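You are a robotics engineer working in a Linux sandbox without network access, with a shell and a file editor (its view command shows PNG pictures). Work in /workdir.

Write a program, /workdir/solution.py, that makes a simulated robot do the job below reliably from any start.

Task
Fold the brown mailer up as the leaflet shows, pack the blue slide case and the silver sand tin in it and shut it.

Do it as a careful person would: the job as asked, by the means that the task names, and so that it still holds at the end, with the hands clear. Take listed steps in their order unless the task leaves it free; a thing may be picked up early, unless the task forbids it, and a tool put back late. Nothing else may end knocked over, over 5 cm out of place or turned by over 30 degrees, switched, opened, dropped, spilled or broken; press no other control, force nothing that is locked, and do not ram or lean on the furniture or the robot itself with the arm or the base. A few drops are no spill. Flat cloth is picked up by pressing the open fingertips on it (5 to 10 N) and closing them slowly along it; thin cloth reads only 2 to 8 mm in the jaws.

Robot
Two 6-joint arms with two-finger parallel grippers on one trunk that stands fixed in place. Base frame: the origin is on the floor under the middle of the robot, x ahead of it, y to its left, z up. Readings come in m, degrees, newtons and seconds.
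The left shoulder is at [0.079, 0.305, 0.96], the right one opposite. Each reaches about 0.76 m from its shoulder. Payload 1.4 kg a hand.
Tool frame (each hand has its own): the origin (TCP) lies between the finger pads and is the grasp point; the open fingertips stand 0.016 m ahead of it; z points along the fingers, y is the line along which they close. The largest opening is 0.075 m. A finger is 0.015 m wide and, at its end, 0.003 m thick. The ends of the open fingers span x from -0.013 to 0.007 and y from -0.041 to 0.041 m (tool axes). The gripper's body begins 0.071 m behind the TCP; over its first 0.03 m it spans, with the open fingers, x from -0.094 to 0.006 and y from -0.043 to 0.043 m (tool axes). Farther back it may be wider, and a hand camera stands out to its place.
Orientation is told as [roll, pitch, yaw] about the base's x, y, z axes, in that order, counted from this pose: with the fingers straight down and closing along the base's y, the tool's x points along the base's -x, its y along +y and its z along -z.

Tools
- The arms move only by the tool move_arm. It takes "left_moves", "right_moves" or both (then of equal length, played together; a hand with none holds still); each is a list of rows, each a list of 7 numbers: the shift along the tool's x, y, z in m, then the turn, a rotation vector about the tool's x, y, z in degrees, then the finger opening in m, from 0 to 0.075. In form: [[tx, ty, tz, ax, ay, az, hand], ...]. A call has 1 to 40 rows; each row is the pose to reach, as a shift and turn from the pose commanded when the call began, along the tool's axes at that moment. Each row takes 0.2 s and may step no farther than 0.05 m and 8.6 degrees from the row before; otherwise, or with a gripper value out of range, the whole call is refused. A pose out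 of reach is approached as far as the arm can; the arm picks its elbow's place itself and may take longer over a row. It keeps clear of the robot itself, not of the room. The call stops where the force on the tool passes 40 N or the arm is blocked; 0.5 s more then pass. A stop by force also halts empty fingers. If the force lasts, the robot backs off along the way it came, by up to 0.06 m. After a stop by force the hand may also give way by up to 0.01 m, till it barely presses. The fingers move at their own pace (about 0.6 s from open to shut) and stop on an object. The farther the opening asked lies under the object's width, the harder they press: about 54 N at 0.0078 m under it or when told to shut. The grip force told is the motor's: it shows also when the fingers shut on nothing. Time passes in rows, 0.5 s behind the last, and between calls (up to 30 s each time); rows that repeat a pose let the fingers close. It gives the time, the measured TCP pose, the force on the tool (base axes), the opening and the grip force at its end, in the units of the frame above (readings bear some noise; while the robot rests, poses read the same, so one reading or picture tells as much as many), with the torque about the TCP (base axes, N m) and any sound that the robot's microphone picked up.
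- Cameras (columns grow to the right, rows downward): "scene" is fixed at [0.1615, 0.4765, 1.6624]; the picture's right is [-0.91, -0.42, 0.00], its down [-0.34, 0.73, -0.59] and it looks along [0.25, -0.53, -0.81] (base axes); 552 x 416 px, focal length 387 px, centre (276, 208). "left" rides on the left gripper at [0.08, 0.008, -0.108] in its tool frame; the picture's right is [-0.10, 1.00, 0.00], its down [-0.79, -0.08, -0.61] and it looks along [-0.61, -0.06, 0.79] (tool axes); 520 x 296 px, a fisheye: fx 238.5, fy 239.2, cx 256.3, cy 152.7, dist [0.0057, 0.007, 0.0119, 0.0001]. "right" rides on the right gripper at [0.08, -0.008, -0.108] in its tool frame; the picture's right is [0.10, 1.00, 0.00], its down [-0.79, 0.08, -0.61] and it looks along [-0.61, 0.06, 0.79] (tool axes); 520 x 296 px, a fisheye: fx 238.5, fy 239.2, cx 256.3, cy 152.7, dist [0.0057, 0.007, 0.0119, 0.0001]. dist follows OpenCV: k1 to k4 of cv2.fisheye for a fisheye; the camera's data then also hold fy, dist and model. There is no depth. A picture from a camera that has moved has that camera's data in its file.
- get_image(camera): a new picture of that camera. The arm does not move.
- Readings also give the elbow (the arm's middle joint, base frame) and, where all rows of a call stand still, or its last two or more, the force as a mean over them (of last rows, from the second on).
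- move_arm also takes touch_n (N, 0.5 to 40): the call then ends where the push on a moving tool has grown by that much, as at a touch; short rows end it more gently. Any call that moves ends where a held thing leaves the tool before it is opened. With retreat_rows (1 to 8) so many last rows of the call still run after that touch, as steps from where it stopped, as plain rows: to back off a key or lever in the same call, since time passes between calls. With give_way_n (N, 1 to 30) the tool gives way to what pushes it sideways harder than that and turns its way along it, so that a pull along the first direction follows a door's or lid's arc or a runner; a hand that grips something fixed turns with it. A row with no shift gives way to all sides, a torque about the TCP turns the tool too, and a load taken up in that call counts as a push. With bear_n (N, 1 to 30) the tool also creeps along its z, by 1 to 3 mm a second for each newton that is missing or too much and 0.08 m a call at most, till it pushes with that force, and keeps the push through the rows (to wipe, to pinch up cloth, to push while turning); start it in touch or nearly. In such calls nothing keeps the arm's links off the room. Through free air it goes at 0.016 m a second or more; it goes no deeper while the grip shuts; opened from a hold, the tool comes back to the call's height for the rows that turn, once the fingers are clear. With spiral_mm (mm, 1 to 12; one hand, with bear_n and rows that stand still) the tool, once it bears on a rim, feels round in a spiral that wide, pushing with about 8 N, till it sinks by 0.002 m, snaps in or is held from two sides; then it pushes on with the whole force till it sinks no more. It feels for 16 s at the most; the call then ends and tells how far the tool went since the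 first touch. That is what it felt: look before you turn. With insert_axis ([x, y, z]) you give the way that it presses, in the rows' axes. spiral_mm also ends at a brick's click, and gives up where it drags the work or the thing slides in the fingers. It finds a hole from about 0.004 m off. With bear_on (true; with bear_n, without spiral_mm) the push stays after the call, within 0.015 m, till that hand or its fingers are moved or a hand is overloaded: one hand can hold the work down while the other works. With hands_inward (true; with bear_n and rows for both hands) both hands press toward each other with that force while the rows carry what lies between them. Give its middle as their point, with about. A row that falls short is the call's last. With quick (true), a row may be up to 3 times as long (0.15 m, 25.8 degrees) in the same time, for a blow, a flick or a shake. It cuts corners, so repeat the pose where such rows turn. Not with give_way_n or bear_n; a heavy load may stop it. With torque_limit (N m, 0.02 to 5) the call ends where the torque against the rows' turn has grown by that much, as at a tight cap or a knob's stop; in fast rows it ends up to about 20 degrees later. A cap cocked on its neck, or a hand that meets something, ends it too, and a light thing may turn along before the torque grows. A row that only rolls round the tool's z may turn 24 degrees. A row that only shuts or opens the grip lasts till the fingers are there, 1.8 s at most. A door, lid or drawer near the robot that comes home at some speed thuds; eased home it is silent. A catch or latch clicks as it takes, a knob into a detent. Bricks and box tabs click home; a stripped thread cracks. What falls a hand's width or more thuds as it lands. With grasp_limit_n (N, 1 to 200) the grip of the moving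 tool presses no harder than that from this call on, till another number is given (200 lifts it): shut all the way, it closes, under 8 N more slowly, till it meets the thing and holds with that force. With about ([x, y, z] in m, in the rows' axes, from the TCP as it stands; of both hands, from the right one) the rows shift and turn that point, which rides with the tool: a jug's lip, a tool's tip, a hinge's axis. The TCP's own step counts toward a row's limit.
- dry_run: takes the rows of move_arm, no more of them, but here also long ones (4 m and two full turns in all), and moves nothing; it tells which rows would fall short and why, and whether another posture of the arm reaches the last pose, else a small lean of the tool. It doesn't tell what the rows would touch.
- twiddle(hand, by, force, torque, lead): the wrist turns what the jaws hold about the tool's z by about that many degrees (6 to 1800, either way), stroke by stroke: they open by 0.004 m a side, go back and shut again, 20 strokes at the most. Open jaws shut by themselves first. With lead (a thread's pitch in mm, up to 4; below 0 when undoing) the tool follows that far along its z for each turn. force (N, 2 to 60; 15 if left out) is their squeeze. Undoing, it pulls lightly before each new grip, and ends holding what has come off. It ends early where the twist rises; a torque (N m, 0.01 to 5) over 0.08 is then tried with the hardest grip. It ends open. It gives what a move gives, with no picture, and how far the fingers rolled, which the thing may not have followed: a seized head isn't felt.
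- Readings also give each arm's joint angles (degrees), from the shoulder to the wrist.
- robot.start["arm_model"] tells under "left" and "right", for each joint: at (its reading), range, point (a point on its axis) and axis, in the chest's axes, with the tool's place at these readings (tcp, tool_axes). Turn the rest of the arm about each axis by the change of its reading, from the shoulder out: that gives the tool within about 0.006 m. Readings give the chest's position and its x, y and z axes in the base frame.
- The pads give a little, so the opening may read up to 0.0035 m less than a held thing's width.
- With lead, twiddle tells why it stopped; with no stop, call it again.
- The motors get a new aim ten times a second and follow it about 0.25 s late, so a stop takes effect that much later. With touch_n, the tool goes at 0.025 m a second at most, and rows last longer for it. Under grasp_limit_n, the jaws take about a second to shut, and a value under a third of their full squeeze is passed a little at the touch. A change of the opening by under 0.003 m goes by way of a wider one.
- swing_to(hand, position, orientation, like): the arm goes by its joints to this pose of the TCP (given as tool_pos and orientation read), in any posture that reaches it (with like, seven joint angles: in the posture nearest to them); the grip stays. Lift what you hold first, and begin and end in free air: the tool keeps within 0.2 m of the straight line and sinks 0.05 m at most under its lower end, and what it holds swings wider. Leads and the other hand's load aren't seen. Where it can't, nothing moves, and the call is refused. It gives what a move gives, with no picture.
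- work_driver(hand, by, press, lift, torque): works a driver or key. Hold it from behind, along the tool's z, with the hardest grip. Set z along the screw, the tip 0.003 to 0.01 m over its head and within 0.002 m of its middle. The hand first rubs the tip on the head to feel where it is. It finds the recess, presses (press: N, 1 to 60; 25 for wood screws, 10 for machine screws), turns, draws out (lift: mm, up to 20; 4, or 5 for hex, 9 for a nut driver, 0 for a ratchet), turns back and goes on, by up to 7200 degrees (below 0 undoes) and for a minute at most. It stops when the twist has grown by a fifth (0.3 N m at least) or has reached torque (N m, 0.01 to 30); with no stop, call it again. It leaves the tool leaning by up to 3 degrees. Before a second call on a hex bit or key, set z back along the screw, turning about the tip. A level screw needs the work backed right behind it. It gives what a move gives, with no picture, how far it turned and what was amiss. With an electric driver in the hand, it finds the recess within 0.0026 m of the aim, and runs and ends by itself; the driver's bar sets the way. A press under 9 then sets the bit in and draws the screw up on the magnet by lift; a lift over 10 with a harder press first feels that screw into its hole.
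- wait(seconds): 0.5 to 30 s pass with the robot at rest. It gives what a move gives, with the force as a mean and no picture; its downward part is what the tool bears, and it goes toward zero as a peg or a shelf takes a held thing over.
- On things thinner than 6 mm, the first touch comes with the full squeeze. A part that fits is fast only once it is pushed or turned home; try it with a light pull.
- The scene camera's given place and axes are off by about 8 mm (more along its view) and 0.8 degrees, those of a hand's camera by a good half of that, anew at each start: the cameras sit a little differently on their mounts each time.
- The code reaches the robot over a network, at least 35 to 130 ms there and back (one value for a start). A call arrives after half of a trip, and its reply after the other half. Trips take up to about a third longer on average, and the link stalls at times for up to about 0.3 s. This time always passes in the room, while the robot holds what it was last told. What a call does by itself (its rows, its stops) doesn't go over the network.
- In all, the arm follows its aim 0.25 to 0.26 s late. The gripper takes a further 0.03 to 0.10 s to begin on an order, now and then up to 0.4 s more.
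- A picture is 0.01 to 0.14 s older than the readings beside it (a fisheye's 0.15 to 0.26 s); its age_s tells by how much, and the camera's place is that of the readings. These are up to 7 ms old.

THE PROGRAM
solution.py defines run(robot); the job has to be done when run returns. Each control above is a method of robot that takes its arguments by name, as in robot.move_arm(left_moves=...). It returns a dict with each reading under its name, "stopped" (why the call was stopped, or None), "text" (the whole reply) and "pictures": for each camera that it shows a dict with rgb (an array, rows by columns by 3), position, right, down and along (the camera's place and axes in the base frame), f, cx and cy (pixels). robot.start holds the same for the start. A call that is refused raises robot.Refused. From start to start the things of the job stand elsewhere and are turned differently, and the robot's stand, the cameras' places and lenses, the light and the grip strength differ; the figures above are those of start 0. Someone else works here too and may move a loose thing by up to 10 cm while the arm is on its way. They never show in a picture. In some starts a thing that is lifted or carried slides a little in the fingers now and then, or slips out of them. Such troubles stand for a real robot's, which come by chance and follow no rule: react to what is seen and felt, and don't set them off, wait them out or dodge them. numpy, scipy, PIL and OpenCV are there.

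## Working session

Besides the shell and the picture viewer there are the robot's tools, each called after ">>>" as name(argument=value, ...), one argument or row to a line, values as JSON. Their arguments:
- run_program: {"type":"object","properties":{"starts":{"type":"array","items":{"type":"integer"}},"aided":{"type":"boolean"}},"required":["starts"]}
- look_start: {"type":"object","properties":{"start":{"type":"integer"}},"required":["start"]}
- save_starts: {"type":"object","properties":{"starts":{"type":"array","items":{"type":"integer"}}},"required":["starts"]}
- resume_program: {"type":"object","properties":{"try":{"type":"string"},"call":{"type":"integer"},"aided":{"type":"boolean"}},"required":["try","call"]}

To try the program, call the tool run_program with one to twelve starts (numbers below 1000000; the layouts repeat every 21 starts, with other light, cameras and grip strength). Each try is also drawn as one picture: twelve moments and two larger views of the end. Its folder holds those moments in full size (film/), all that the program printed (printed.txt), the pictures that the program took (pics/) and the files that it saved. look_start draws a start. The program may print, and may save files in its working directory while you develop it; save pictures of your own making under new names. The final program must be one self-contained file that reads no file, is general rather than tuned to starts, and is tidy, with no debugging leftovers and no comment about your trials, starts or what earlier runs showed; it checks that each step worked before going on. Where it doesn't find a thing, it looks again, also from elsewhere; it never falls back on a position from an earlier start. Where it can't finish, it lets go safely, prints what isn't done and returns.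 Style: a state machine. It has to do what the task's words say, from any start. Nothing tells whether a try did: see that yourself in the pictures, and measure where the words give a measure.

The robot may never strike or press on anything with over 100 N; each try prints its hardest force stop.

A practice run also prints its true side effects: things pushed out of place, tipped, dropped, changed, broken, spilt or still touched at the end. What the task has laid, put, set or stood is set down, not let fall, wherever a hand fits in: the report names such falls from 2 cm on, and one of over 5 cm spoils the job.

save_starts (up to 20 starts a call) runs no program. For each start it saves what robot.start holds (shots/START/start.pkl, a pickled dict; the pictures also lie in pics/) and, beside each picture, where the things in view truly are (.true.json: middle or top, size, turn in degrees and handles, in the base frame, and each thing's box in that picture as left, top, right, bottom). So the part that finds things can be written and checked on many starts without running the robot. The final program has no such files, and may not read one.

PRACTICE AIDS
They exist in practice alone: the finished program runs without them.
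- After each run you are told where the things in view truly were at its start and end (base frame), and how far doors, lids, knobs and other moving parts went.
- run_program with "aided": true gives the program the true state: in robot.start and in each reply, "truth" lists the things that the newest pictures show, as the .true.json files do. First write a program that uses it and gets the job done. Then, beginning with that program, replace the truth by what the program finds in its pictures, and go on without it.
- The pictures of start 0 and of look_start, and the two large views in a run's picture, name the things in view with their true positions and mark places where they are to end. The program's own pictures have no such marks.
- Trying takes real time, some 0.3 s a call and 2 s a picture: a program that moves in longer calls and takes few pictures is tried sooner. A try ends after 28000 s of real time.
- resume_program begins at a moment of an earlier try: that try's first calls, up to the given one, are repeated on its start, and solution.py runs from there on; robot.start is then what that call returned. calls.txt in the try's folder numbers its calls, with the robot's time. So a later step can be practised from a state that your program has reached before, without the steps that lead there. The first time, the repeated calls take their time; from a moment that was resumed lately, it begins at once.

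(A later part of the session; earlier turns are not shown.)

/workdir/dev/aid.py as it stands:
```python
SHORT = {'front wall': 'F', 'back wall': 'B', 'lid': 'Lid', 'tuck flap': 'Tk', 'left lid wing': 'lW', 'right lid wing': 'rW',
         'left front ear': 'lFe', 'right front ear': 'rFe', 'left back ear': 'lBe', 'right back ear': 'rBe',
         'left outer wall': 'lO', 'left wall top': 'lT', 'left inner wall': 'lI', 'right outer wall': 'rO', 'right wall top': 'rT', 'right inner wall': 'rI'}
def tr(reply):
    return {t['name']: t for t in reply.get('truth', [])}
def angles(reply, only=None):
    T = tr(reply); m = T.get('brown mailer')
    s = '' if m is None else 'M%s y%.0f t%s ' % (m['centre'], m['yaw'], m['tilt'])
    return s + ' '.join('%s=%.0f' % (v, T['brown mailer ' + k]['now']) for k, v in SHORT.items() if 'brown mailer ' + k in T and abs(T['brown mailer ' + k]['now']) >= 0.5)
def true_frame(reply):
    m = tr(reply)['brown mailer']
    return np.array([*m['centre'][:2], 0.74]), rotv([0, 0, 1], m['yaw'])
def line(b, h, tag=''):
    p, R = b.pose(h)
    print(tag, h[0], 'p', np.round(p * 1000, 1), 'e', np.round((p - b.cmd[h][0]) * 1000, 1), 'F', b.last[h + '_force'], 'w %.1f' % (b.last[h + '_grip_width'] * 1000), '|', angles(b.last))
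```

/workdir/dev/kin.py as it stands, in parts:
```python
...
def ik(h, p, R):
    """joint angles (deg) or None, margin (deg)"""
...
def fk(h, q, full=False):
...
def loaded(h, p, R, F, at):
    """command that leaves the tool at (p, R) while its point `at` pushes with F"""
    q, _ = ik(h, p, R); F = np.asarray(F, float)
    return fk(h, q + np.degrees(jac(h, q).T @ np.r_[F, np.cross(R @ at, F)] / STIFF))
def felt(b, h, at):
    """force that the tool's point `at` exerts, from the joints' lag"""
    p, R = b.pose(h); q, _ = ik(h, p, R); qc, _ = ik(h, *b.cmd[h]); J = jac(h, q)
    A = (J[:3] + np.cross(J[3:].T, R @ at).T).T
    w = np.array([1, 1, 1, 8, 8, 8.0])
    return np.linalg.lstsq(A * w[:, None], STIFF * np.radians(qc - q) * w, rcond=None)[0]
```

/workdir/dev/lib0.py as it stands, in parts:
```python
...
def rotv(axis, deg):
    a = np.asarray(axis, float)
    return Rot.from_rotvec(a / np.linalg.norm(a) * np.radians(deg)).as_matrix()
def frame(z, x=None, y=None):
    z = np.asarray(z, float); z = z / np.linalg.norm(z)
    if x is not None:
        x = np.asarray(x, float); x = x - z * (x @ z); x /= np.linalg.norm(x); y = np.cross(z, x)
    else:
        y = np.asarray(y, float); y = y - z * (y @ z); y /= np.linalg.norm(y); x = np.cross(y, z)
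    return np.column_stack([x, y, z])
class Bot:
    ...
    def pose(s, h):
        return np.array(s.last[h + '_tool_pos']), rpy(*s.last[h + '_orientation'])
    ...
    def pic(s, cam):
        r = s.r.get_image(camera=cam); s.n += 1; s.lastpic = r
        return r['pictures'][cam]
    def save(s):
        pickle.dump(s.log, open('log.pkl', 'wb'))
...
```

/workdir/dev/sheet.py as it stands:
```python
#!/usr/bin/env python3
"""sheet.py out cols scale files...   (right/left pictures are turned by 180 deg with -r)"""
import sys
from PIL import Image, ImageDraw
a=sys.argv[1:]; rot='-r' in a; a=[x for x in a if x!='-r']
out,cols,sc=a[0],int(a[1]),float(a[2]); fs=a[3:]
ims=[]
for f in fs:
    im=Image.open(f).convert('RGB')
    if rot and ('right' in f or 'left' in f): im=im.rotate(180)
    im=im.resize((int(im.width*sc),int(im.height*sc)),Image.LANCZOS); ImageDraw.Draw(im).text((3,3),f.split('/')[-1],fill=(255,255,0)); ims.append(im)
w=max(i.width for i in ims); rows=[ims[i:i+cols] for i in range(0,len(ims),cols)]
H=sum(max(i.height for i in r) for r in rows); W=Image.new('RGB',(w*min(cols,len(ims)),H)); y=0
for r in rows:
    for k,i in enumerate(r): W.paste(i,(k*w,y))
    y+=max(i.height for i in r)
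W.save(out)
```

View /workdir/pics/a.png

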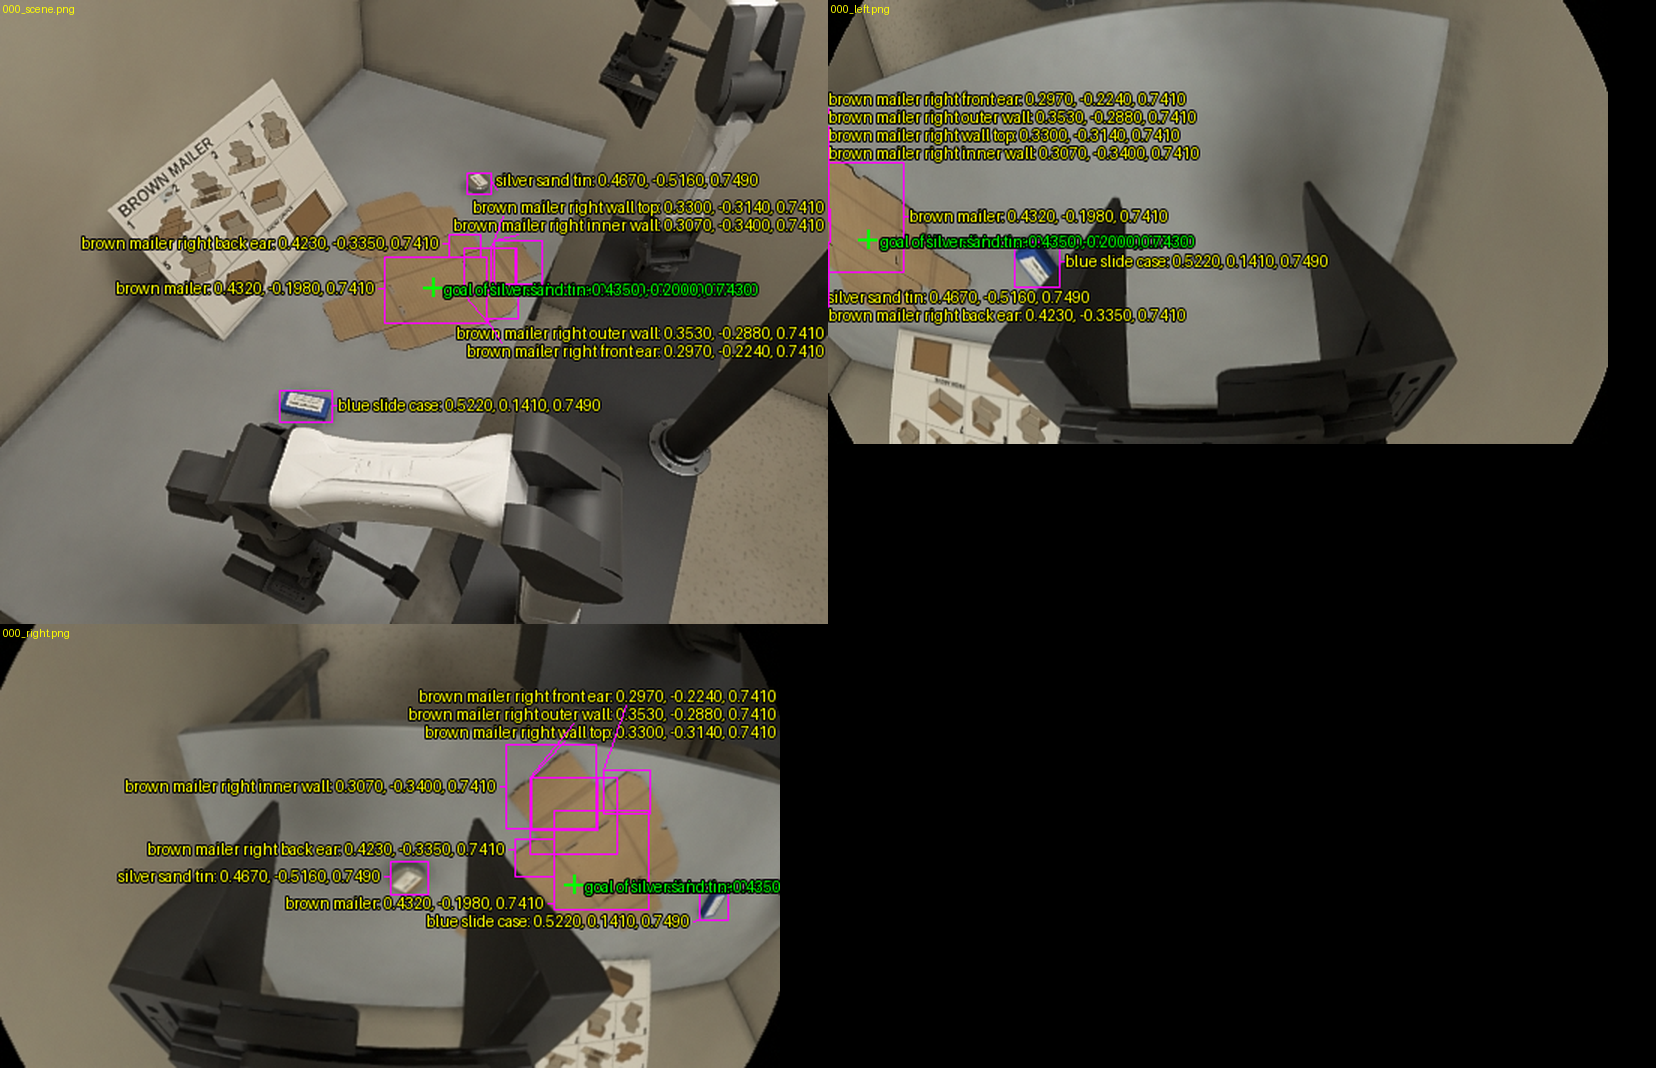

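```bash
cd /workdir
cat > dev/model.py <<'E'
# ---------------------------------------------------------------- the mailer
# Box frame, mm: origin under the middle of the base, x along its long side, y toward the lid, z up.
CARD = 3.0


def flip(points, sx=1, sy=1):
    return [(sx * x, sy * y) for x, y in points]


def symmetric(half):
    return half + flip(half, -1)[::-1]


def make_panels():
    """name -> (parent, point on the crease, direction away from the crease, outline), all as laid flat."""
    notch = [(10.5 * np.sin(a), -117.3 + 10.5 * np.cos(a)) for a in np.radians([22, 56, 90])]
    corner = [(51.5 + 22 * np.cos(a), 257.5 + 22 * np.sin(a)) for a in np.radians([0, 30, 60, 90])]
    ear = [(85, 57.5), (131, 57.5), (135.5, 62), (135.5, 99.5), (110, 114), (85, 115)]
    wing = [(77, 119.5), (84, 120), (95, 124), (105, 130.5), (120, 148), (131.5, 163), (131.5, 195), (79, 215), (77, 215)]
    inner = [(158, 52), (219.5, 48.5), (219.5, 38), (222.5, 37), (222.5, 20), (219.5, 19)]
    panels = {
        'base': (None, (0, 0), (0, 0), symmetric([(88.3, -54.1), (88.3, 54.1)])),
        'front': ('base', (0, -54.1), (0, -1), symmetric(notch + [(85, -117.3), (85, -54.1)])),
        'back': ('base', (0, 54.1), (0, 1), symmetric([(85, 54.1), (85, 117)])),
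        'lid': ('back', (0, 117), (0, 1), symmetric([(77, 117), (77, 215), (78.5, 215.5), (78.5, 221.7)])),
        'tuck': ('lid', (0, 221.7), (0, 1), symmetric([(73.5, 221.7)] + corner)),
    }
    for s, k in ((1, '+'), (-1, '-')):
        panels['wing' + k] = ('lid', (77 * s, 0), (s, 0), flip(wing, s))
        panels['front_ear' + k] = ('front', (85 * s, 0), (s, 0), flip(ear, s, -1))
        panels['back_ear' + k] = ('back', (85 * s, 0), (s, 0), flip(ear, s))
        panels['outer' + k] = ('base', (88.3 * s, 0), (s, 0), flip([(88.3, -55.5), (151.4, -55.5), (151.4, 55.5), (88.3, 55.5)], s))
        panels['top' + k] = ('outer' + k, (151.4 * s, 0), (s, 0), flip([(151.4, -52), (158, -52), (158, 52), (151.4, 52)], s))
        panels['inner' + k] = ('top' + k, (158 * s, 0), (s, 0), flip(inner + flip(inner, 1, -1)[::-1], s))
    return {n: (parent, np.array([*at, CARD / 2]), np.array([*out, 0.0]), np.array(outline, float))
            for n, (parent, at, out, outline) in panels.items()}


PANELS = make_panels()
CREASES = [n for n in PANELS if n != 'base']


def fold(angles):
    """name -> (R, t) that takes a panel's flat coordinates to the box frame."""
    poses = {'base': (np.eye(3), np.zeros(3))}
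    for name in CREASES:
        parent, at, out, _ = PANELS[name]
        R = rotv([out[1], -out[0], 0], angles.get(name, 0.0))
        Rp, tp = poses[parent]
        poses[name] = (Rp @ R, Rp @ (at - R @ at) + tp)
    return poses


def on_panel(angles, name, x, y, z=CARD / 2):
    R, t = fold(angles)[name]
    return R @ [x, y, z] + t
E
cat > dev/clear.py <<'E'
"""offline clearance + sketch tool"""
import os
_d='/workdir/dev'
for _f in ('lib0.py','kin.py','cam.py','model.py'): exec(open(os.path.join(_d,_f)).read())
from PIL import Image
def _samples():
    out={}
    for n,(p,a,o,poly) in PANELS.items():
        pts=[]
        for i in range(len(poly)):
            A,B=poly[i],poly[(i+1)%len(poly)]; k=max(1,int(np.linalg.norm(B-A)/4))
            pts+=[A+(B-A)*j/k for j in range(k)]
        lo,hi=poly.min(0),poly.max(0)
        for x in np.arange(lo[0]+2,hi[0],6):
            for y in np.arange(lo[1]+2,hi[1],6):
                if cv2.pointPolygonTest(poly.astype(np.float32),(float(x),float(y)),False)>0: pts.append((x,y))
        out[n]=np.c_[np.array(pts),np.full(len(pts),1.5)]
    return out
SAMP=_samples()
def hulls(g):
    H={}
    for s in (1,-1):
        for nm,secs in (('tip',((0,2.5),(12,4.7))),('fin',((12,4.7),(25,7))),('fin2',((25,7),(73,23))),('fin3',((73,23),(87,23)))):
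            H[nm+'+-'[s<0]]=np.array([(x,s*(g/2+y),16-t) for t,th in secs for x in (7,-4-min(t,73)) for y in (0,th)],float)
    H['body']=np.array([(x,y,z) for x in (-94,6) for y in (-43,43) for z in (-71,-101)],float)
    H['motor']=np.array([(-44+36*np.cos(a),36*np.sin(a),z) for a in np.arange(8)*np.pi/4 for z in (-101,-200)],float)
    H['cam']=np.array([(80+x,y,-112+z) for x in (-16,16) for y in (-22,22) for z in (-16,14)],float)
    H['stalk']=np.array([(x,y,z) for x in (0,70) for y in (-8,8) for z in (-112,-130)],float)
    return H
from scipy.spatial import ConvexHull
def sd(V,P):
    E=ConvexHull(V).equations; return (P@E[:,:3].T+E[:,3]).max(1)
def clearance(ang,p,R,g,skip=('tip',)):
    """p (TCP, box mm), R box frame; returns sorted list (mm, part, panel)"""
    F=fold(ang); res=[]
    H=hulls(g)
    for k,V in H.items():
        if k[:-1] in skip: continue
        res.append(((V@R.T+p)[:,2].min(),k,'table'))
        E=ConvexHull(V).equations
        for n,(Rn,t) in F.items():
            P=(SAMP[n]@Rn.T+t-p)@R
            res.append(((P@E[:,:3].T+E[:,3]).max(1).min()-1.5,k,n))
    return sorted(res)
def sketch(ang,hands,views=((90,0),(0,0),(0,89.9)),sc=1.1,size=(560,420),c=(0,30,70)):
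    ims=[]; polys=[]
    for n,(Rn,t) in fold(ang).items():
        P=np.c_[PANELS[n][3],np.full(len(PANELS[n][3]),1.5)]@Rn.T+t; polys.append((P,(200,160,100),False))
    for i,(p,R,g) in enumerate(hands):
        for k,V in hulls(g).items(): polys.append((V@R.T+p,[(90,90,220),(90,200,90)][i%2],True))
    for az,el in views:
        a,e=np.radians([az,el]); d=np.array([np.sin(a)*np.cos(e),-np.cos(a)*np.cos(e),np.sin(e)]); r=np.array([np.cos(a),np.sin(a),0]); u=np.cross(d,r)
        im=np.full((size[1],size[0],3),255,np.uint8)
        for P,col,hull in sorted(polys,key=lambda t:(t[0]@d).mean()):
            Q=P-c; uv=np.c_[size[0]/2+sc*Q@r,size[1]/2-sc*Q@u].astype(np.int32)
            if hull: uv=cv2.convexHull(uv)
            ov=im.copy(); cv2.fillPoly(ov,[uv],col); im=cv2.addWeighted(im,0.4,ov,0.6,0); cv2.polylines(im,[uv],True,(0,0,0),1)
        ims.append(im)
    return np.hstack(ims)
def aim(az,tilt,cam):
    """tool pointing toward azimuth az, tilted from straight down; cam: 0 camera up/ahead, 90 to the left of az, 180 below"""
    return rotv([0,0,1],az)@rotv([0,1,0],-tilt)@rotv([0,0,1],cam)@np.diag([1.,-1,-1])
def reach(h,o,yaw,p,R):
    M=rotv([0,0,1],yaw); q,m=ik(h,np.array([*o,0.74])+M@p/1000,M@R); return (None if q is None else q.round()),round(m)
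TIP=np.array([1,0,16.])
E
python3 - <<'E'
exec(open('/workdir/dev/clear.py').read())
# side orientation, lid to left (yaw 0): A=right, B=left, near side = -x
for X in (0.33,0.42,0.50):
  for Y in (0.0,-0.05):
    o=(X,Y); print('--',o)
    def t(tag,h,tip,R,ang=None,g=0):
        p=np.array(tip,float)-R@TIP; c='' if ang is None or X!=0.42 or Y else [(round(a),b,c) for a,b,c in clearance(ang,p,R,g)[:2]]
        print(tag,*reach(h,o,0,p,R),c)
    t('B hold','left',(-35,25,3),aim(-90,48,-90),{})
    t('A pin','right',(-35,-126,0),aim(90,0,90),{})
    t('A face','right',(-35,-11,15),aim(90,25,90),{'front':165})
    t('A hold far','right',(150,0,3),aim(60,45,90),{'front':95,'back':160,'lid':-18})
    t('A hold near','right',(-150,0,3),aim(90,40,0),{'front':95,'back':160,'lid':-18})
    t('B pin','left',(0,288,0),aim(-90,0,-90),{})
    t('B under','left',(0,265,3),aim(-90,50,-90),{'tuck':30})
    t('B up','left',(0,160,150),aim(-90,50,-90),{'tuck':30,'back':55})
    t('B face','left',(0,70,45),aim(-90,45,-90),{'tuck':30,'back':75})
    t('B down','left',(0,11,20),aim(-90,25,-90),{'tuck':30,'back':160,'lid':-18})
E
```

```text
-- (0.33, 0.0)
B hold [ 26.  39. 133. -18.  48.  37.] 42 
A pin [ 32.  32. 119.  28.  90.  32.] 56 
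A face [ 37.  33. 119.  12.  70.  40.] 56 
A hold far [ 23.  51. 104. -14.  65.  62.] 56 
A hold near [ 51.  39. 163. -55.  66. 148.] -30 
B pin [  2.  30. 123.  27.  90.   2.] 52 
B under [-18.  48. 112.  41.  43. -27.] 41 
B up [  0.  17. 117.  45.  40.   0.] 38 
B face [ 18.  31. 125.   6.  48.  24.] 46 
B down [ 34.  37. 110.  18.  69.  37.] 65 
-- (0.33, -0.05)
B hold [ 34.  42. 128. -21.  52.  45.] 47 
A pin [ 24.  29. 126.  25.  90.  24.] 49 
A face [ 30.  29. 126.  12.  69.  33.] 49 
A hold far [ 16.  49. 109. -13.  61.  56.] 59 
A hold near [ 39.  40. 170. -58.  60. 137.] -19 
B pin [ 11.  31. 122.  27.  90.  11.] 53 
B under [-10.  44. 118.  29.  41. -15.] 39 
B up [  9.  16. 120.  33.  41.  14.] 39 
B face [ 26.  33. 123.   1.  50.  34.] 48 
B down [ 40.  41. 102.  20.  71.  43.] 68 
-- (0.42, 0.0)
B hold [ 21.  48. 109.   2.  46.  29.] 44 [(4, 'fin+', 'base'), (6, 'fin-', 'base')]
A pin [25. 45. 95. 40. 90. 25.] 48 [(9, 'fin+', 'front'), (9, 'fin-', 'front')]
A face [30. 46. 95. 26. 68. 32.] 62 [(10, 'fin-', 'front'), (11, 'fin+', 'front')]
A hold far [19. 65. 73.  5. 62. 58.] 53 [(-15, 'body', 'wing+'), (-10, 'fin2-', 'front_ear+')]
A hold near [ 35.  38. 146. -30.  58. 133.] -15 [(-14, 'body', 'wing-'), (-7, 'fin2+', 'front_ear-')]
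B pin [ 2. 44. 97. 39. 90.  2.] 49 [(9, 'fin+', 'tuck'), (9, 'fin-', 'tuck')]
B under [-14.  59.  85.  53.  42. -22.] 35 [(7, 'fin+', 'table'), (8, 'fin2-', 'tuck')]
B up [ 0. 35. 91. 54. 40.  0.] 34 [(11, 'fin+', 'tuck'), (11, 'fin-', 'tuck')]
B face [14. 45. 99. 23. 47. 19.] 45 [(4, 'fin-', 'back'), (6, 'fin-', 'lid')]
B down [28. 51. 84. 33. 68. 30.] 55 [(12, 'fin+', 'back'), (12, 'fin-', 'back')]
-- (0.42, -0.05)
B hold [ 27.  51. 104.  -2.  49.  37.] 47 
A pin [ 19.  42. 102.  37.  90.  19.] 51 
A face [ 24.  42. 102.  26.  67.  26.] 62 
A hold far [13. 62. 78.  5. 59. 53.] 56 
A hold near [ 25.  36. 150. -26.  54. 121.] -3 
B pin [ 9. 45. 95. 40. 90.  9.] 48 
B under [ -8.  56.  92.  41.  41. -12.] 39 
B up [ 7. 34. 94. 45. 41. 11.] 39 
B face [20. 46. 96. 18. 49. 28.] 47 
B down [33. 56. 74. 36. 69. 36.] 52 
-- (0.5, 0.0)
B hold [17. 60. 81. 20. 45. 25.] 43 
A pin [21. 60. 66. 54. 90. 21.] 34 
A face [25. 61. 66. 42. 68. 27.] 46 
A hold far None -10 
A hold near [ 27.  43. 128. -11.  55. 124.] -6 
B pin [ 1. 61. 64. 55. 90.  1.] 33 
B under [-12.  77.  47.  70.  42. -19.] 18 
B up [ 0. 54. 57. 69. 40.  0.] 19 
B face [12. 61. 67. 41. 46. 16.] 44 
B down [24. 70. 45. 54. 67. 26.] 31 
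-- (0.5, -0.05)
B hold [23. 63. 77. 17. 47. 32.] 45 
A pin [15. 56. 73. 50. 90. 15.] 38 
A face [20. 57. 73. 41. 67. 22.] 47 
A hold far [12. 92. 17. 38. 58. 51.] 3 
A hold near [ 19.  41. 131.  -7.  53. 114.] 4 
B pin [ 7. 62. 62. 56. 90.  7.] 32 
B under [ -6.  72.  58.  58.  40. -10.] 30 
B up [ 6. 53. 60. 60. 40.  9.] 28 
B face [17. 62. 64. 37. 48. 24.] 46 
B down None 0 
```

```bash
cd /workdir; cat > dev/job0.py <<'E'
TABLE = 0.74
TIP = np.array([1.0, 0.0, 16.0])
SIDE = {'left': 1, 'right': -1}
OTHER = {'left': 'right', 'right': 'left'}
def aim(az, tilt, cam):
    return rotv([0, 0, 1], az) @ rotv([0, 1, 0], -tilt) @ rotv([0, 0, 1], cam) @ np.diag([1.0, -1, -1])
def unit(deg):
    return np.array([np.cos(np.radians(deg)), np.sin(np.radians(deg)), 0.0])
UP = np.array([0, 0, 1.0])
TN = {'front wall': 'front', 'back wall': 'back', 'lid': 'lid', 'tuck flap': 'tuck'}
for _k, _s in (('left', '-'), ('right', '+')):
    TN.update({_k + ' lid wing': 'wing' + _s, _k + ' front ear': 'front_ear' + _s, _k + ' back ear': 'back_ear' + _s, _k + ' outer wall': 'outer' + _s, _k + ' wall top': 'top' + _s, _k + ' inner wall': 'inner' + _s})
class Job:
    def __init__(s, robot):
        s.r = robot; s.b = Bot(robot); s.ang = {}; s.off = {'left': np.zeros(3), 'right': np.zeros(3)}
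        s.sync()
    def sync(s):
        T = tr(s.b.last)
        if 'brown mailer' in T:
            m = T['brown mailer']; s.o = np.array([*m['centre'][:2], TABLE]); s.yaw = m['yaw']; s.M = rotv(UP, m['yaw'])
        s.note()
    def note(s):
        T = tr(s.b.last); new = {v: T['brown mailer ' + k]['now'] for k, v in TN.items() if 'brown mailer ' + k in T}
        s.ang.update(new); return new
    def way(s, h, tip, R, F=None, g=None, at=TIP):
        Rw = s.M @ R; p = s.o + s.M @ (np.asarray(tip, float) + s.off[h] - R @ at) / 1000
        q, m = ik(h, p, Rw)
        if q is None or m < 0: raise RuntimeError('out of reach %s %s %s %s' % (h, tip, q, m))
        if F is not None: p, Rw = loaded(h, p, Rw, s.M @ np.asarray(F, float), at / 1000)
        return p, Rw, g
    def tip(s, h, at=TIP):
        p, R = s.b.pose(h); return s.M.T @ (p + R @ at / 1000 - s.o) * 1000 - s.off[h]
    def force(s, h, at=TIP):
        return s.M.T @ felt(s.b, h, at / 1000)
    def go(s, h, ways, **kw):
        return s.b.go(**{h: ways}, **kw)
    def joint_path(s, h, w):
        q0, _ = ik(h, *s.b.cmd[h]); q1, _ = ik(h, w[0], w[1]); n = int(np.abs(q1 - q0).max() / 5) + 1
        return [(*fk(h, q0 + (q1 - q0) * (i + 1) / n), w[2]) for i in range(n)]
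    def fly(s, h, w, **kw):
        return s.go(h, s.joint_path(h, w), **kw)
    def say(s, tag, *hs, at=TIP):
        new = s.note(); T = tr(s.b.last); m = T.get('brown mailer'); t = ''
        if m: t = 'M%s y%.0f t%.0f' % ((s.M.T @ (np.array(m['centre']) - s.o) * 1000).round(), (m['yaw'] - s.yaw + 180) % 360 - 180, m['tilt'])
        snd = [v for k, v in s.b.last.items() if 'sound' in k or 'heard' in k]
        print(tag, *['%s%s F%s w%.1f' % (h[0], s.tip(h, at).round(1), s.force(h, at).round(1), s.b.last[h + '_grip_width'] * 1000) for h in hs], '|', t, ' '.join('%s=%.0f' % kv for kv in new.items() if abs(kv[1]) > 0.5), *snd)
    def shot(s, *cams):
        for c in cams:
            s.b.pic(c); s.b.log.append(({k: v for k, v in s.b.lastpic.items() if k not in ('pictures', 'text')}, dict(s.b.cmd), c, s.b.n, dict(s.ang)))
    def wait(s, t):
        s.b.last = s.r.wait(seconds=t); s.b.n += 1
    def rest(s, h):
        s.fly(h, (np.array([0.30, 0.42 * SIDE[h], 0.93]), aim(0, 0, 180), None))
    def press(s, h, x, y, R, z=3.0, f=14.0):
        s.fly(h, s.way(h, (x, y, 110), R, g=0.0))
        s.go(h, [s.way(h, (x, y, z + 12), R)])
        s.go(h, [s.way(h, (x, y, z), R), s.way(h, (x, y, z), R, [0, 0, -f])], step=0.006)
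    def lift(s, h, z=110):
        p, R = s.b.pose(h); s.go(h, [(p + [0, 0, 0.005], R, None)], step=0.01)
        s.go(h, [(np.array([p[0], p[1], TABLE + z / 1000]), R, None)])
    def touch(s, h, x, y, R, z0=7.0, at=TIP):
        for z in np.arange(z0, z0 - 22, -3):
            s.go(h, [s.way(h, (x, y, z), R, at=at)], step=0.004)
            if s.tip(h, at)[2] - z > 2.0: return s.tip(h, at)[2]
        raise RuntimeError('no table')
    def scoop(s, h, hinge, az, length, cam, upto=62, pre=5.0):
        """pin the free edge of a flat flap; az: direction from the edge to its crease"""
        d = unit(az); R = aim(az, 0, cam); hinge = np.array([*hinge, 0.0]); start = hinge - d * (length + 12)
        s.fly(h, s.way(h, start + 100 * UP, R, g=0.0)); s.go(h, [s.way(h, start + 14 * UP, R)], hold=1)
        z0 = s.touch(h, *start[:2], R); s.say('touch', h)
        s.go(h, [s.way(h, start + z0 * UP, R, -UP)], step=0.004)
        edge = hinge - d * (length + 2.5) + z0 * UP
        s.go(h, [s.way(h, edge, R, d - UP), s.way(h, edge, R, pre * d - UP)], step=0.004); s.say('push', h)
        edge = edge + d * ((s.tip(h) - edge) @ d)
        s.go(h, [s.way(h, edge, R, pre * d)], step=0.004)
        edge = edge + d * ((s.tip(h) - edge) @ d); c = edge + d * length; ways = []
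        for a in (2, 5, 8, 12, 18, 25, 35, 50, upto):
            t = np.radians(a); u = -d * np.cos(t) + UP * np.sin(t); v = d * np.sin(t) + UP * np.cos(t)
            ways.append(s.way(h, c + length * u, R, -pre * u + v * min(1.5, a / 10)))
        s.go(h, ways[:5], step=0.004); s.say('a18', h)
        s.go(h, ways[5:], step=0.006); s.say('top', h)
        s.go(h, [s.way(h, c + (length + 8) * u, R), s.way(h, start - d * 10 + 70 * UP, R)], step=0.015); s.say('off', h)
        return z0
    def arc(s, h, hinge, az, a, r, R, moment=0.0, extra=(0, 0, 0)):
        d = unit(az); t = np.radians(a); u = -d * np.cos(t) + UP * np.sin(t); v = d * np.sin(t) + UP * np.cos(t)
        return s.way(h, np.array([*hinge, 1.5]) + r * u - 3.5 * v, R, v * moment * 1000 / r + extra)
E
cat > dev/e5.py <<'E'
def run(robot):
    j = Job(robot); b = j.b
    s = 1 if j.M[1, 1] > 0 else -1
    B, A = ('left', 'right') if s > 0 else ('right', 'left')
    camA, camB = 90 * s, -90 * s
    x = -32 * s
    j.press(B, x, 25, aim(-90, 50, camB)); j.say('hold', B); j.shot(B)
    z0 = j.scoop(A, (x, -54.1), 90, 63.2, camA); j.off[A][2] = z0; j.shot(A)
    R = aim(90, 50, camA)
    j.go(A, [j.way(A, (x, -140, 60), R), j.way(A, (x, -135, 10), R)], step=0.02)
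    j.go(A, [j.arc(A, (x, -54.1), 90, 15, 50, R)], step=0.01); j.say('under', A)
    mom = lambda a: 0.05 + 0.11 * a / 120
    for a0, a1 in ((25, 90), (100, 140), (150, 165)):
        j.go(A, [j.arc(A, (x, -54.1), 90, a, 48, R, mom(a)) for a in range(a0, a1 + 1, 5)], step=0.01); j.say('to%d' % a1, A, B); j.shot(A)
    R = aim(90, 57, camA); t = j.tip(A)
    j.go(A, [j.way(A, (t[0], t[1], 9), R, [0, 0, -14])], step=0.006, dstep=3); j.say('flat', A)
    j.lift(B); j.say('B off', A); j.shot(B, 'scene')
    print('CALL', b.n)
    z0 = j.scoop(B, (x * 0.5, 221.7), -90, 57.8, camB, pre=4.0); j.off[B][2] = z0; j.shot(B)
    print('CALL', b.n)
    b.save()
E
cat > mk <<'E'
#!/bin/bash
cd /workdir/dev; cat lib0.py kin.py cam.py aid.py model.py job0.py "$@" > ../solution.py
E
chmod +x mk; ./mk e5.py
```

```text
(no output)
```

>>> run_program(
  starts=[6],
  aided=true,
)

```text
start 6: the program ran to its end; ended at 61 s after 45 calls; force stops 0; side effects: sample mailer is still touched; picture: runs/014_start6/film.png
truly, at the start (base frame, m): brown mailer middle [0.461, 0.053, 0.741], turned 172.0 degrees; blue slide case middle [0.496, 0.336, 0.749], turned 46.0 degrees; brown mailer inside top [0.46, 0.049, 0.743], turned 172.0 degrees; silver sand tin middle [0.424, -0.367, 0.749], turned -23.0 degrees; brown mailer right lid wing middle [0.337, -0.1, 0.741], turned to 0.0 degrees (shut 90.0, open 0.0); brown mailer right back ear middle [0.341, -0.014, 0.741], turned to 0.0 degrees (shut 90.0, open 0.0); brown mailer lid middle [0.436, -0.114, 0.741], turned to -0.0 degrees (shut 90.0, open 0.0); brown mailer tuck flap middle [0.424, -0.194, 0.741], turned to -0.0 degrees (shut 90.0, open 0.0); brown mailer back wall middle [0.448, -0.032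, 0.741], turned to -0.0 degrees (shut 90.0, open 0.0); brown mailer right outer wall middle [0.342, 0.071, 0.741], turned to -0.0 degrees (shut 90.0, open 0.0); brown mailer right wall top middle [0.308, 0.076, 0.741], turned to 0.0 degrees (shut 90.0, open 0.0); brown mailer right inner wall middle [0.274, 0.081, 0.741], turned to 0.0 degrees (shut 90.0, open 0.0); brown mailer left lid wing middle [0.535, -0.129, 0.741], turned to 0.0 degrees (shut 90.0, open 0.0); brown mailer left back ear middle [0.556, -0.046, 0.741], turned to 0.0 degrees (shut 90.0, open 0.0); brown mailer right front ear middle [0.366, 0.152, 0.741], turned to -0.0 degrees (shut 90.0, open 0.0); brown mailer front wall middle [0.473, 0.137, 0.741], turned to 0.0 degrees (shut 90.0, open 0.0)
truly, at the end (base frame, m): brown mailer middle [0.461, 0.056, 0.741], turned 171.0 degrees; blue slide case middle [0.496, 0.336, 0.749], turned 46.0 degrees; brown mailer inside top [0.461, 0.052, 0.743], turned 171.0 degrees; silver sand tin middle [0.424, -0.367, 0.749], turned -23.0 degrees; brown mailer front wall middle [0.474, 0.14, 0.742], turned to 1.4 degrees (shut 90.0, open 0.0); brown mailer right outer wall middle [0.343, 0.074, 0.742], turned to 0.0 degrees (shut 90.0, open 0.0); brown mailer right front ear middle [0.367, 0.156, 0.742], turned to 0.0 degrees (shut 90.0, open 0.0); brown mailer tuck flap middle [0.423, -0.191, 0.742], turned to 0.7 degrees (shut 90.0, open 0.0); brown mailer back wall middle [0.448, -0.029, 0.742], turned to 0.3 degrees (shut 90.0, open 0.0); brown mailer right wall top middle [0.308, 0.08, 0.742], turned to -0.0 degrees (shut 90.0, open 0.0); brown mailer right back ear middle [0.341, -0.011, 0.742], turned to 0.0 degrees (shut 90.0, open 0.0); brown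 mailer left front ear middle [0.582, 0.122, 0.742], turned to -0.0 degrees (shut 90.0, open 0.0); brown mailer left outer wall middle [0.58, 0.037, 0.742], turned to 0.3 degrees (shut 90.0, open 0.0); brown mailer right inner wall middle [0.274, 0.085, 0.742], turned to -0.0 degrees (shut 90.0, open 0.0); brown mailer lid middle [0.435, -0.112, 0.742], turned to -0.5 degrees (shut 90.0, open 0.0); brown mailer left back ear middle [0.556, -0.044, 0.742], turned to 0.0 degrees (shut 90.0, open 0.0)
truly, parts that move: brown mailer right lid wing turns from 90 (shut) to 0 (open) degrees: 0 at the start, 0 to 0 on the way, -0 at the end; brown mailer right back ear turns from 90 (shut) to 0 (open) degrees: 0 at the start, 0 to 0 on the way, 0 at the end; brown mailer lid turns from 90 (shut) to 0 (open) degrees: -0 at the start, -0.5 to 9.7 on the way, -0.5 at the end; brown mailer tuck flap turns from 90 (shut) to 0 (open) degrees: -0 at the start, -0 to 5.9 on the way, 0.7 at the end; brown mailer back wall turns from 90 (shut) to 0 (open) degrees: -0 at the start, -0 to 3.8 on the way, 0.3 at the end; brown mailer right outer wall turns from 90 (shut) to 0 (open) degrees: -0 at the start, -0 to -0 on the way, 0 at the end; brown mailer right wall top turns from 90 (shut) to 0 (open) degrees: 0 at the start, 0 to 0 on the way, -0 at the end; brown mailer right inner wall turns from 90 (shut) to 0 (open) degrees: 0 at the start, 0 to 0 on the way, -0 at the end
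hold r[36.8 22.4  5.3] F[ -0.9   2.5 -14. ] w0.1 | M[0. 0. 1.] y0 t0 
touch l[  31.2 -129.3   -1.6] F[ 0.3  0.1 -3.5] w0.1 | M[0. 0. 1.] y0 t0 
push l[  30.6 -114.5   -0.9] F[ 0.2  3.9 -1.6] w0.1 | M[0. 0. 1.] y0 t0 
a18 l[  30.3 -111.5   17.1] F[0.  5.6 0.7] w0.1 | M[0. 0. 1.] y0 t0 front=15
top l[ 27.4 -65.5  49.8] F[-0.  -0.1  0.9] w0.1 | M[0. 0. 1.] y0 t0 front=1
off l[  30.3 -139.3   70.8] F[-0.1 -0.2 -0.6] w0.1 | M[0. 0. 1.] y0 t0 front=1
under l[  33.1 -104.7   10. ] F[-0.1  0.4  0.1] w0.1 | M[0. 0. 1.] y0 t0 front=1
to90 l[ 33.5 -52.7  53. ] F[-0.2  0.6  0. ] w0.1 r[37.3 22.2  5.5] F[ -1.    2.8 -14. ] w0.1 | M[0. 0. 1.] y0 t0 front=1
to140 l[ 33.3 -19.9  31.9] F[ 0.2  1.1 -1.3] w0.1 r[37.3 22.2  5.5] F[ -1.    2.8 -14. ] w0.1 | M[0. 0. 1.] y0 t0 front=1
to165 l[ 31.2 -13.6   7.1] F[-0.1  0.2 -0.3] w0.1 r[37.3 22.2  5.5] F[ -1.    2.8 -14. ] w0.1 | M[0. 0. 1.] y0 t0 front=1
flat l[ 32.6 -17.4   0.1] F[ -0.2  -0.8 -11.4] w0.1 | M[0. 0. 1.] y0 t0 front=1
B off l[ 32.8 -17.2   0.3] F[ -0.3  -0.9 -11.5] w0.1 | M[0. 0. 1.] y0 t0 front=1
CALL 31
touch r[ 16.3 291.   -2.3] F[ 0.3 -0.2 -3.4] w0.1 | M[0. 0. 1.] y0 t0 front=1
push r[ 15.3 274.3  -1.2] F[-0.2 -2.5 -1.8] w0.1 | M[0. 0. 1.] y0 t0 front=1
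a18 r[ 15.2 271.7  14.5] F[ 0.1 -4.7  1.4] w0.1 | M[0. 0. 1.] y0 t0 front=1 back=2 lid=3 tuck=1
top r[ 17.9 261.1  46.2] F[ 0.4 -7.2 -0.4] w0.1 | M[ 0. -3.  1.] y-1 t0 front=1 back=4 lid=10 tuck=6
off r[ 16.5 301.6  69.7] F[ 0.1 -0.3  0.3] w0.1 | M[ 0. -3.  1.] y-1 t0 front=1 tuck=1
CALL 45
```

```bash
cd /workdir; head -32 runs/013_start14/printed.txt | cut -c1-120; ls runs/014_start6/pics; python3 dev/sheet.py pics/a.png 2 1.4 -r $(ls runs/014_start6/pics/*.png | grep -v 000_ | sed -n '1p;2p;6p;7p')
```

```text
[ 0.435  -2.3186 -5.3   ]
--- 0 0.0 5
touch [  39.2 -125.4   -0.9] [ 0.5  0.4 -3.1] 0 
push [  40.9 -119.5   -0.2] [ 0.2  5.9 -2.3] 0 
unload [  40.7 -119.6    0.2] [ 0.2  5.5 -1.4] 0 
a2 [  40.6 -119.3    0.9] [-0.1  5.2  0.8] 0 
a5 [  40.6 -119.1    3.7] [-0.1  5.   1.4] 0 F=3
a8 [  40.7 -118.6    6.6] [-0.2  5.   2. ] 0 F=5
a12 [  40.7 -117.8   11.1] [-0.2  5.1  1.8] 0 F=10
a18 [  41.3 -115.7   17.4] [-0.4  5.3  2.2]  F=16
a25 [  41.5 -113.2   24.6] [-0.6  5.4  1.6]  F=23
a35 [  41.8 -108.5   33.2] [-0.7  5.2  1.7]  F=32
a50 [ 42.2 -98.2  45.7] [-0.5  4.8 -0.3]  F=47
a65 [ 42.2 -85.1  55.2] [-0.4  4.3 -2.3]  F=62
off [  40.3 -118.6   69.3] [-0.4 -0.2  1.3]  F=27
low [  39.9 -134.7   12.1] [-0.1  0.  -0. ]  F=27
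to90 [ 42.  -60.4  44.5] [-0.1  3.2 -0.6] 0 F=81 lO=1
released [ 41.4 -97.9  20.2] [-0.3  0.   0.8] 0 F=42 lO=1
to110 [ 40.5 -44.6  42.9] [ 0.1  3.4 -2.2] 0 F=102 lO=1
released [ 40.9 -87.5  32.4] [-0.4 -0.5  1.4] 0 F=55 lO=1
to125 [ 40.4 -32.4  38.4] [ 0.3  2.6 -2.5] 0 F=121 lO=1
released [ 40.3 -77.5  39. ] [-0.2 -0.5  1.6] 0 F=66 lO=1
to125 [ 39.4 -30.5  38.9] [-0.   1.7 -1.8] 0 F=123 lO=1
held [ 39.4 -29.9  39. ] [-0.   1.7 -1.6] 0 F=123 lO=1
released [ 39.9 -77.   39.3] [-0.3 -0.5  1.4] 0 F=73 lO=1
to125 [ 38.  -29.   40.4] [ 0.4  2.2 -2.9] 0 F=123 lO=1
released [ 41.  -77.3  38.5] [-0.4 -1.3  2.7] 0 F=73 lO=1
later [ 40.6 -77.   39. ] [-0.3 -1.   2. ] 0 F=73 lO=1
000_left.json
000_left.png
000_right.json
000_right.png
000_scene.json
000_scene.png
005_right.json
005_right.png
022_left.json
022_left.png
027_left.json
027_left.png
030_left.json
030_left.png
032_left.json
032_left.png
037_right.json
037_right.png
038_scene.json
038_scene.png
055_right.json
055_right.png
```

View /workdir/pics/a.png

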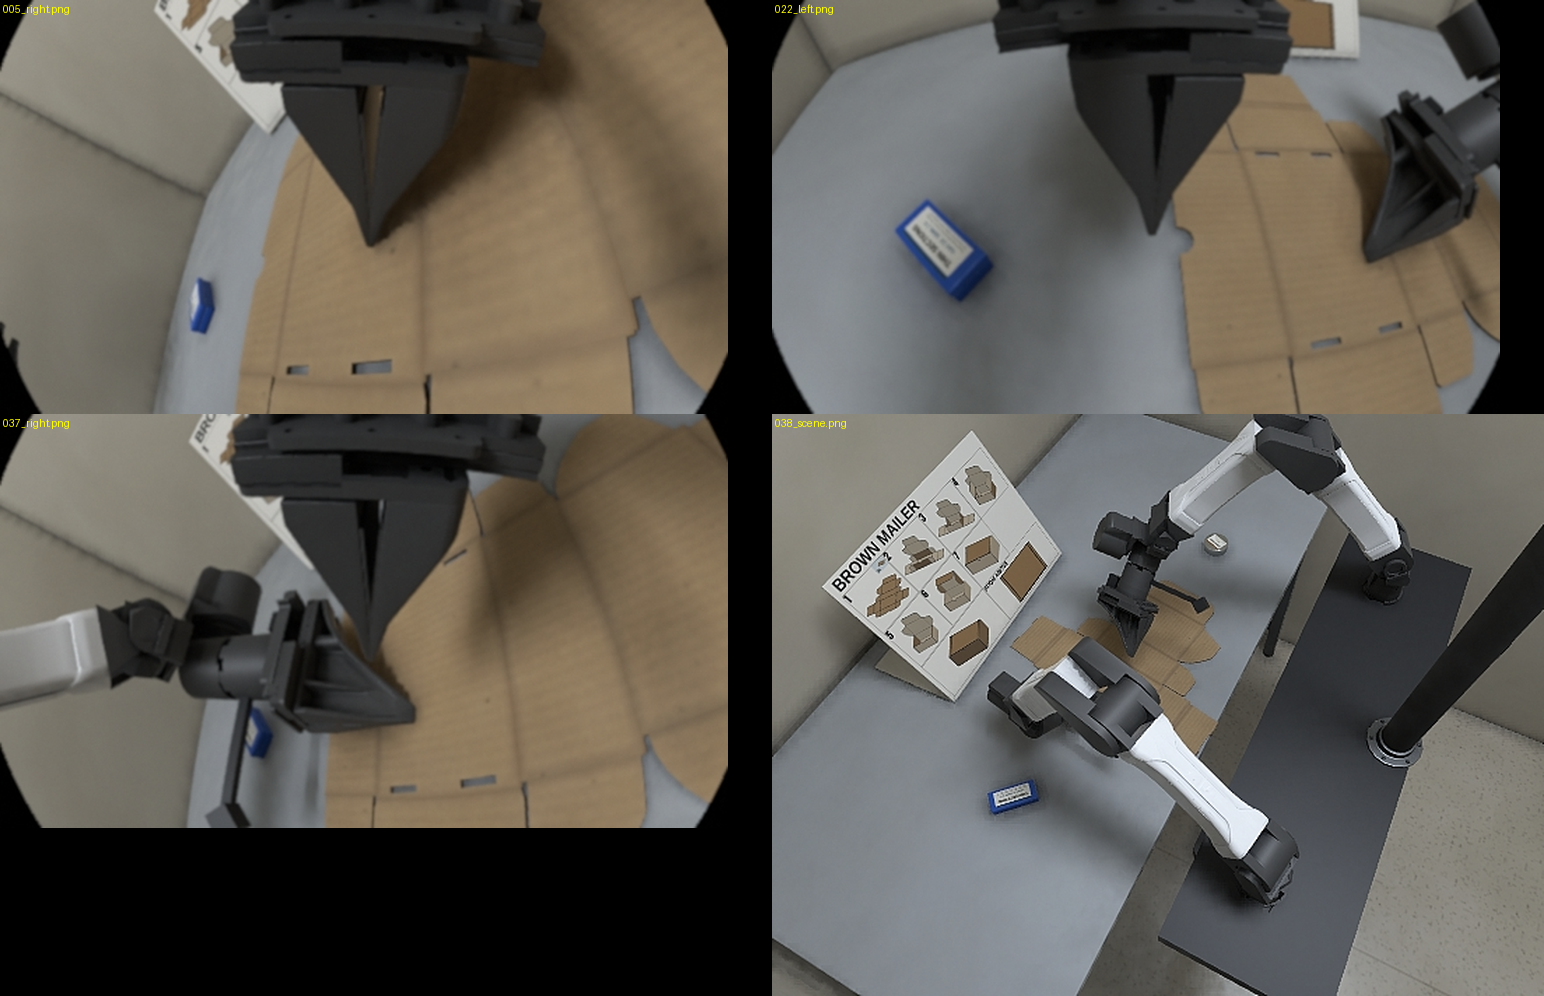

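```bash
cd /workdir; python3 - <<'E'
import re
s=open('dev/job0.py').read()
a=s.index('    def scoop('); b=s.index('    def arc(')
s=s[:a]+'''    def scoop(s, h, hinge, az, length, cam, upto=48, pre=5.0, lean=7, follow=0.0):
        """pin the free edge of a flat flap; az: direction from the edge to its crease"""
        d = unit(az); R = aim(az, -lean, cam); hinge = np.array([*hinge, 0.0]); start = hinge - d * (length + 12)
        at = np.array([7.0, 2.0 * np.sign((R.T @ d)[1]), 16.0]); W = lambda p, F=None, R=R, g=None: s.way(h, p, R, F, g, at)
        s.fly(h, W(start + 100 * UP, g=0.0)); s.go(h, [W(start + 14 * UP)], hold=1)
        z0 = s.touch(h, *start[:2], R, at=at); s.say('touch', h, at=at)
        edge = hinge - d * length + z0 * UP
        s.go(h, [W(start + z0 * UP, -1.5 * UP), W(edge, d - 1.5 * UP), W(edge, pre * d - 1.5 * UP)], step=0.004)
        edge = edge + d * ((s.tip(h, at) - edge) @ d)
        s.go(h, [W(edge, pre * d - UP)], step=0.004); s.say('push', h, at=at)
        edge = edge + d * ((s.tip(h, at) - edge) @ d); c = edge + d * length; ways = []
        for a in (2, 5, 8, 12, 18, 24, 30, 38, upto):
            t = np.radians(a); u = -d * np.cos(t) + UP * np.sin(t); v = d * np.sin(t) + UP * np.cos(t); Ra = aim(az, -lean - follow * a, cam)
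            ways.append(W(c + length * u, -pre * u + v * min(1.2, a / 12), Ra))
        s.go(h, ways[:4], step=0.004); s.say('a12', h, at=at)
        s.go(h, ways[4:6], step=0.004); s.say('a24', h, at=at)
        s.go(h, ways[6:], step=0.006); s.say('top', h, at=at)
        s.go(h, [W(c + (length + 8) * u, R=Ra), W(start - d * 10 + 70 * UP)], step=0.015); s.say('off', h, at=at)
        return z0
'''+s[b:]
open('dev/job0.py','w').write(s)
E
cat > dev/e6.py <<'E'
def run(robot):
    j = Job(robot); b = j.b
    s = 1 if j.M[1, 1] > 0 else -1
    B, A = ('left', 'right') if s > 0 else ('right', 'left')
    camA, camB = 90 * s, -90 * s
    x = -32 * s
    j.press(A, 0, 150, aim(90, 45, camA))
    j.scoop(B, (0, 221.7), -90, 57.8, camB * 0.5)
    j.lift(A); j.rest(A); j.sync()
    j.press(B, x, 25, aim(-90, 50, camB))
    j.scoop(A, (x, -54.1), 90, 63.2, camA * 0.6)
    j.lift(B); b.go(left=j.joint_path('left', (np.array([0.15, 0.62, 0.93]), aim(90, 0, 180), None)), right=j.joint_path('right', (np.array([0.15, -0.62, 0.93]), aim(-90, 0, 180), None)))
E
./mk e6.py
```

```text
(no output)
```

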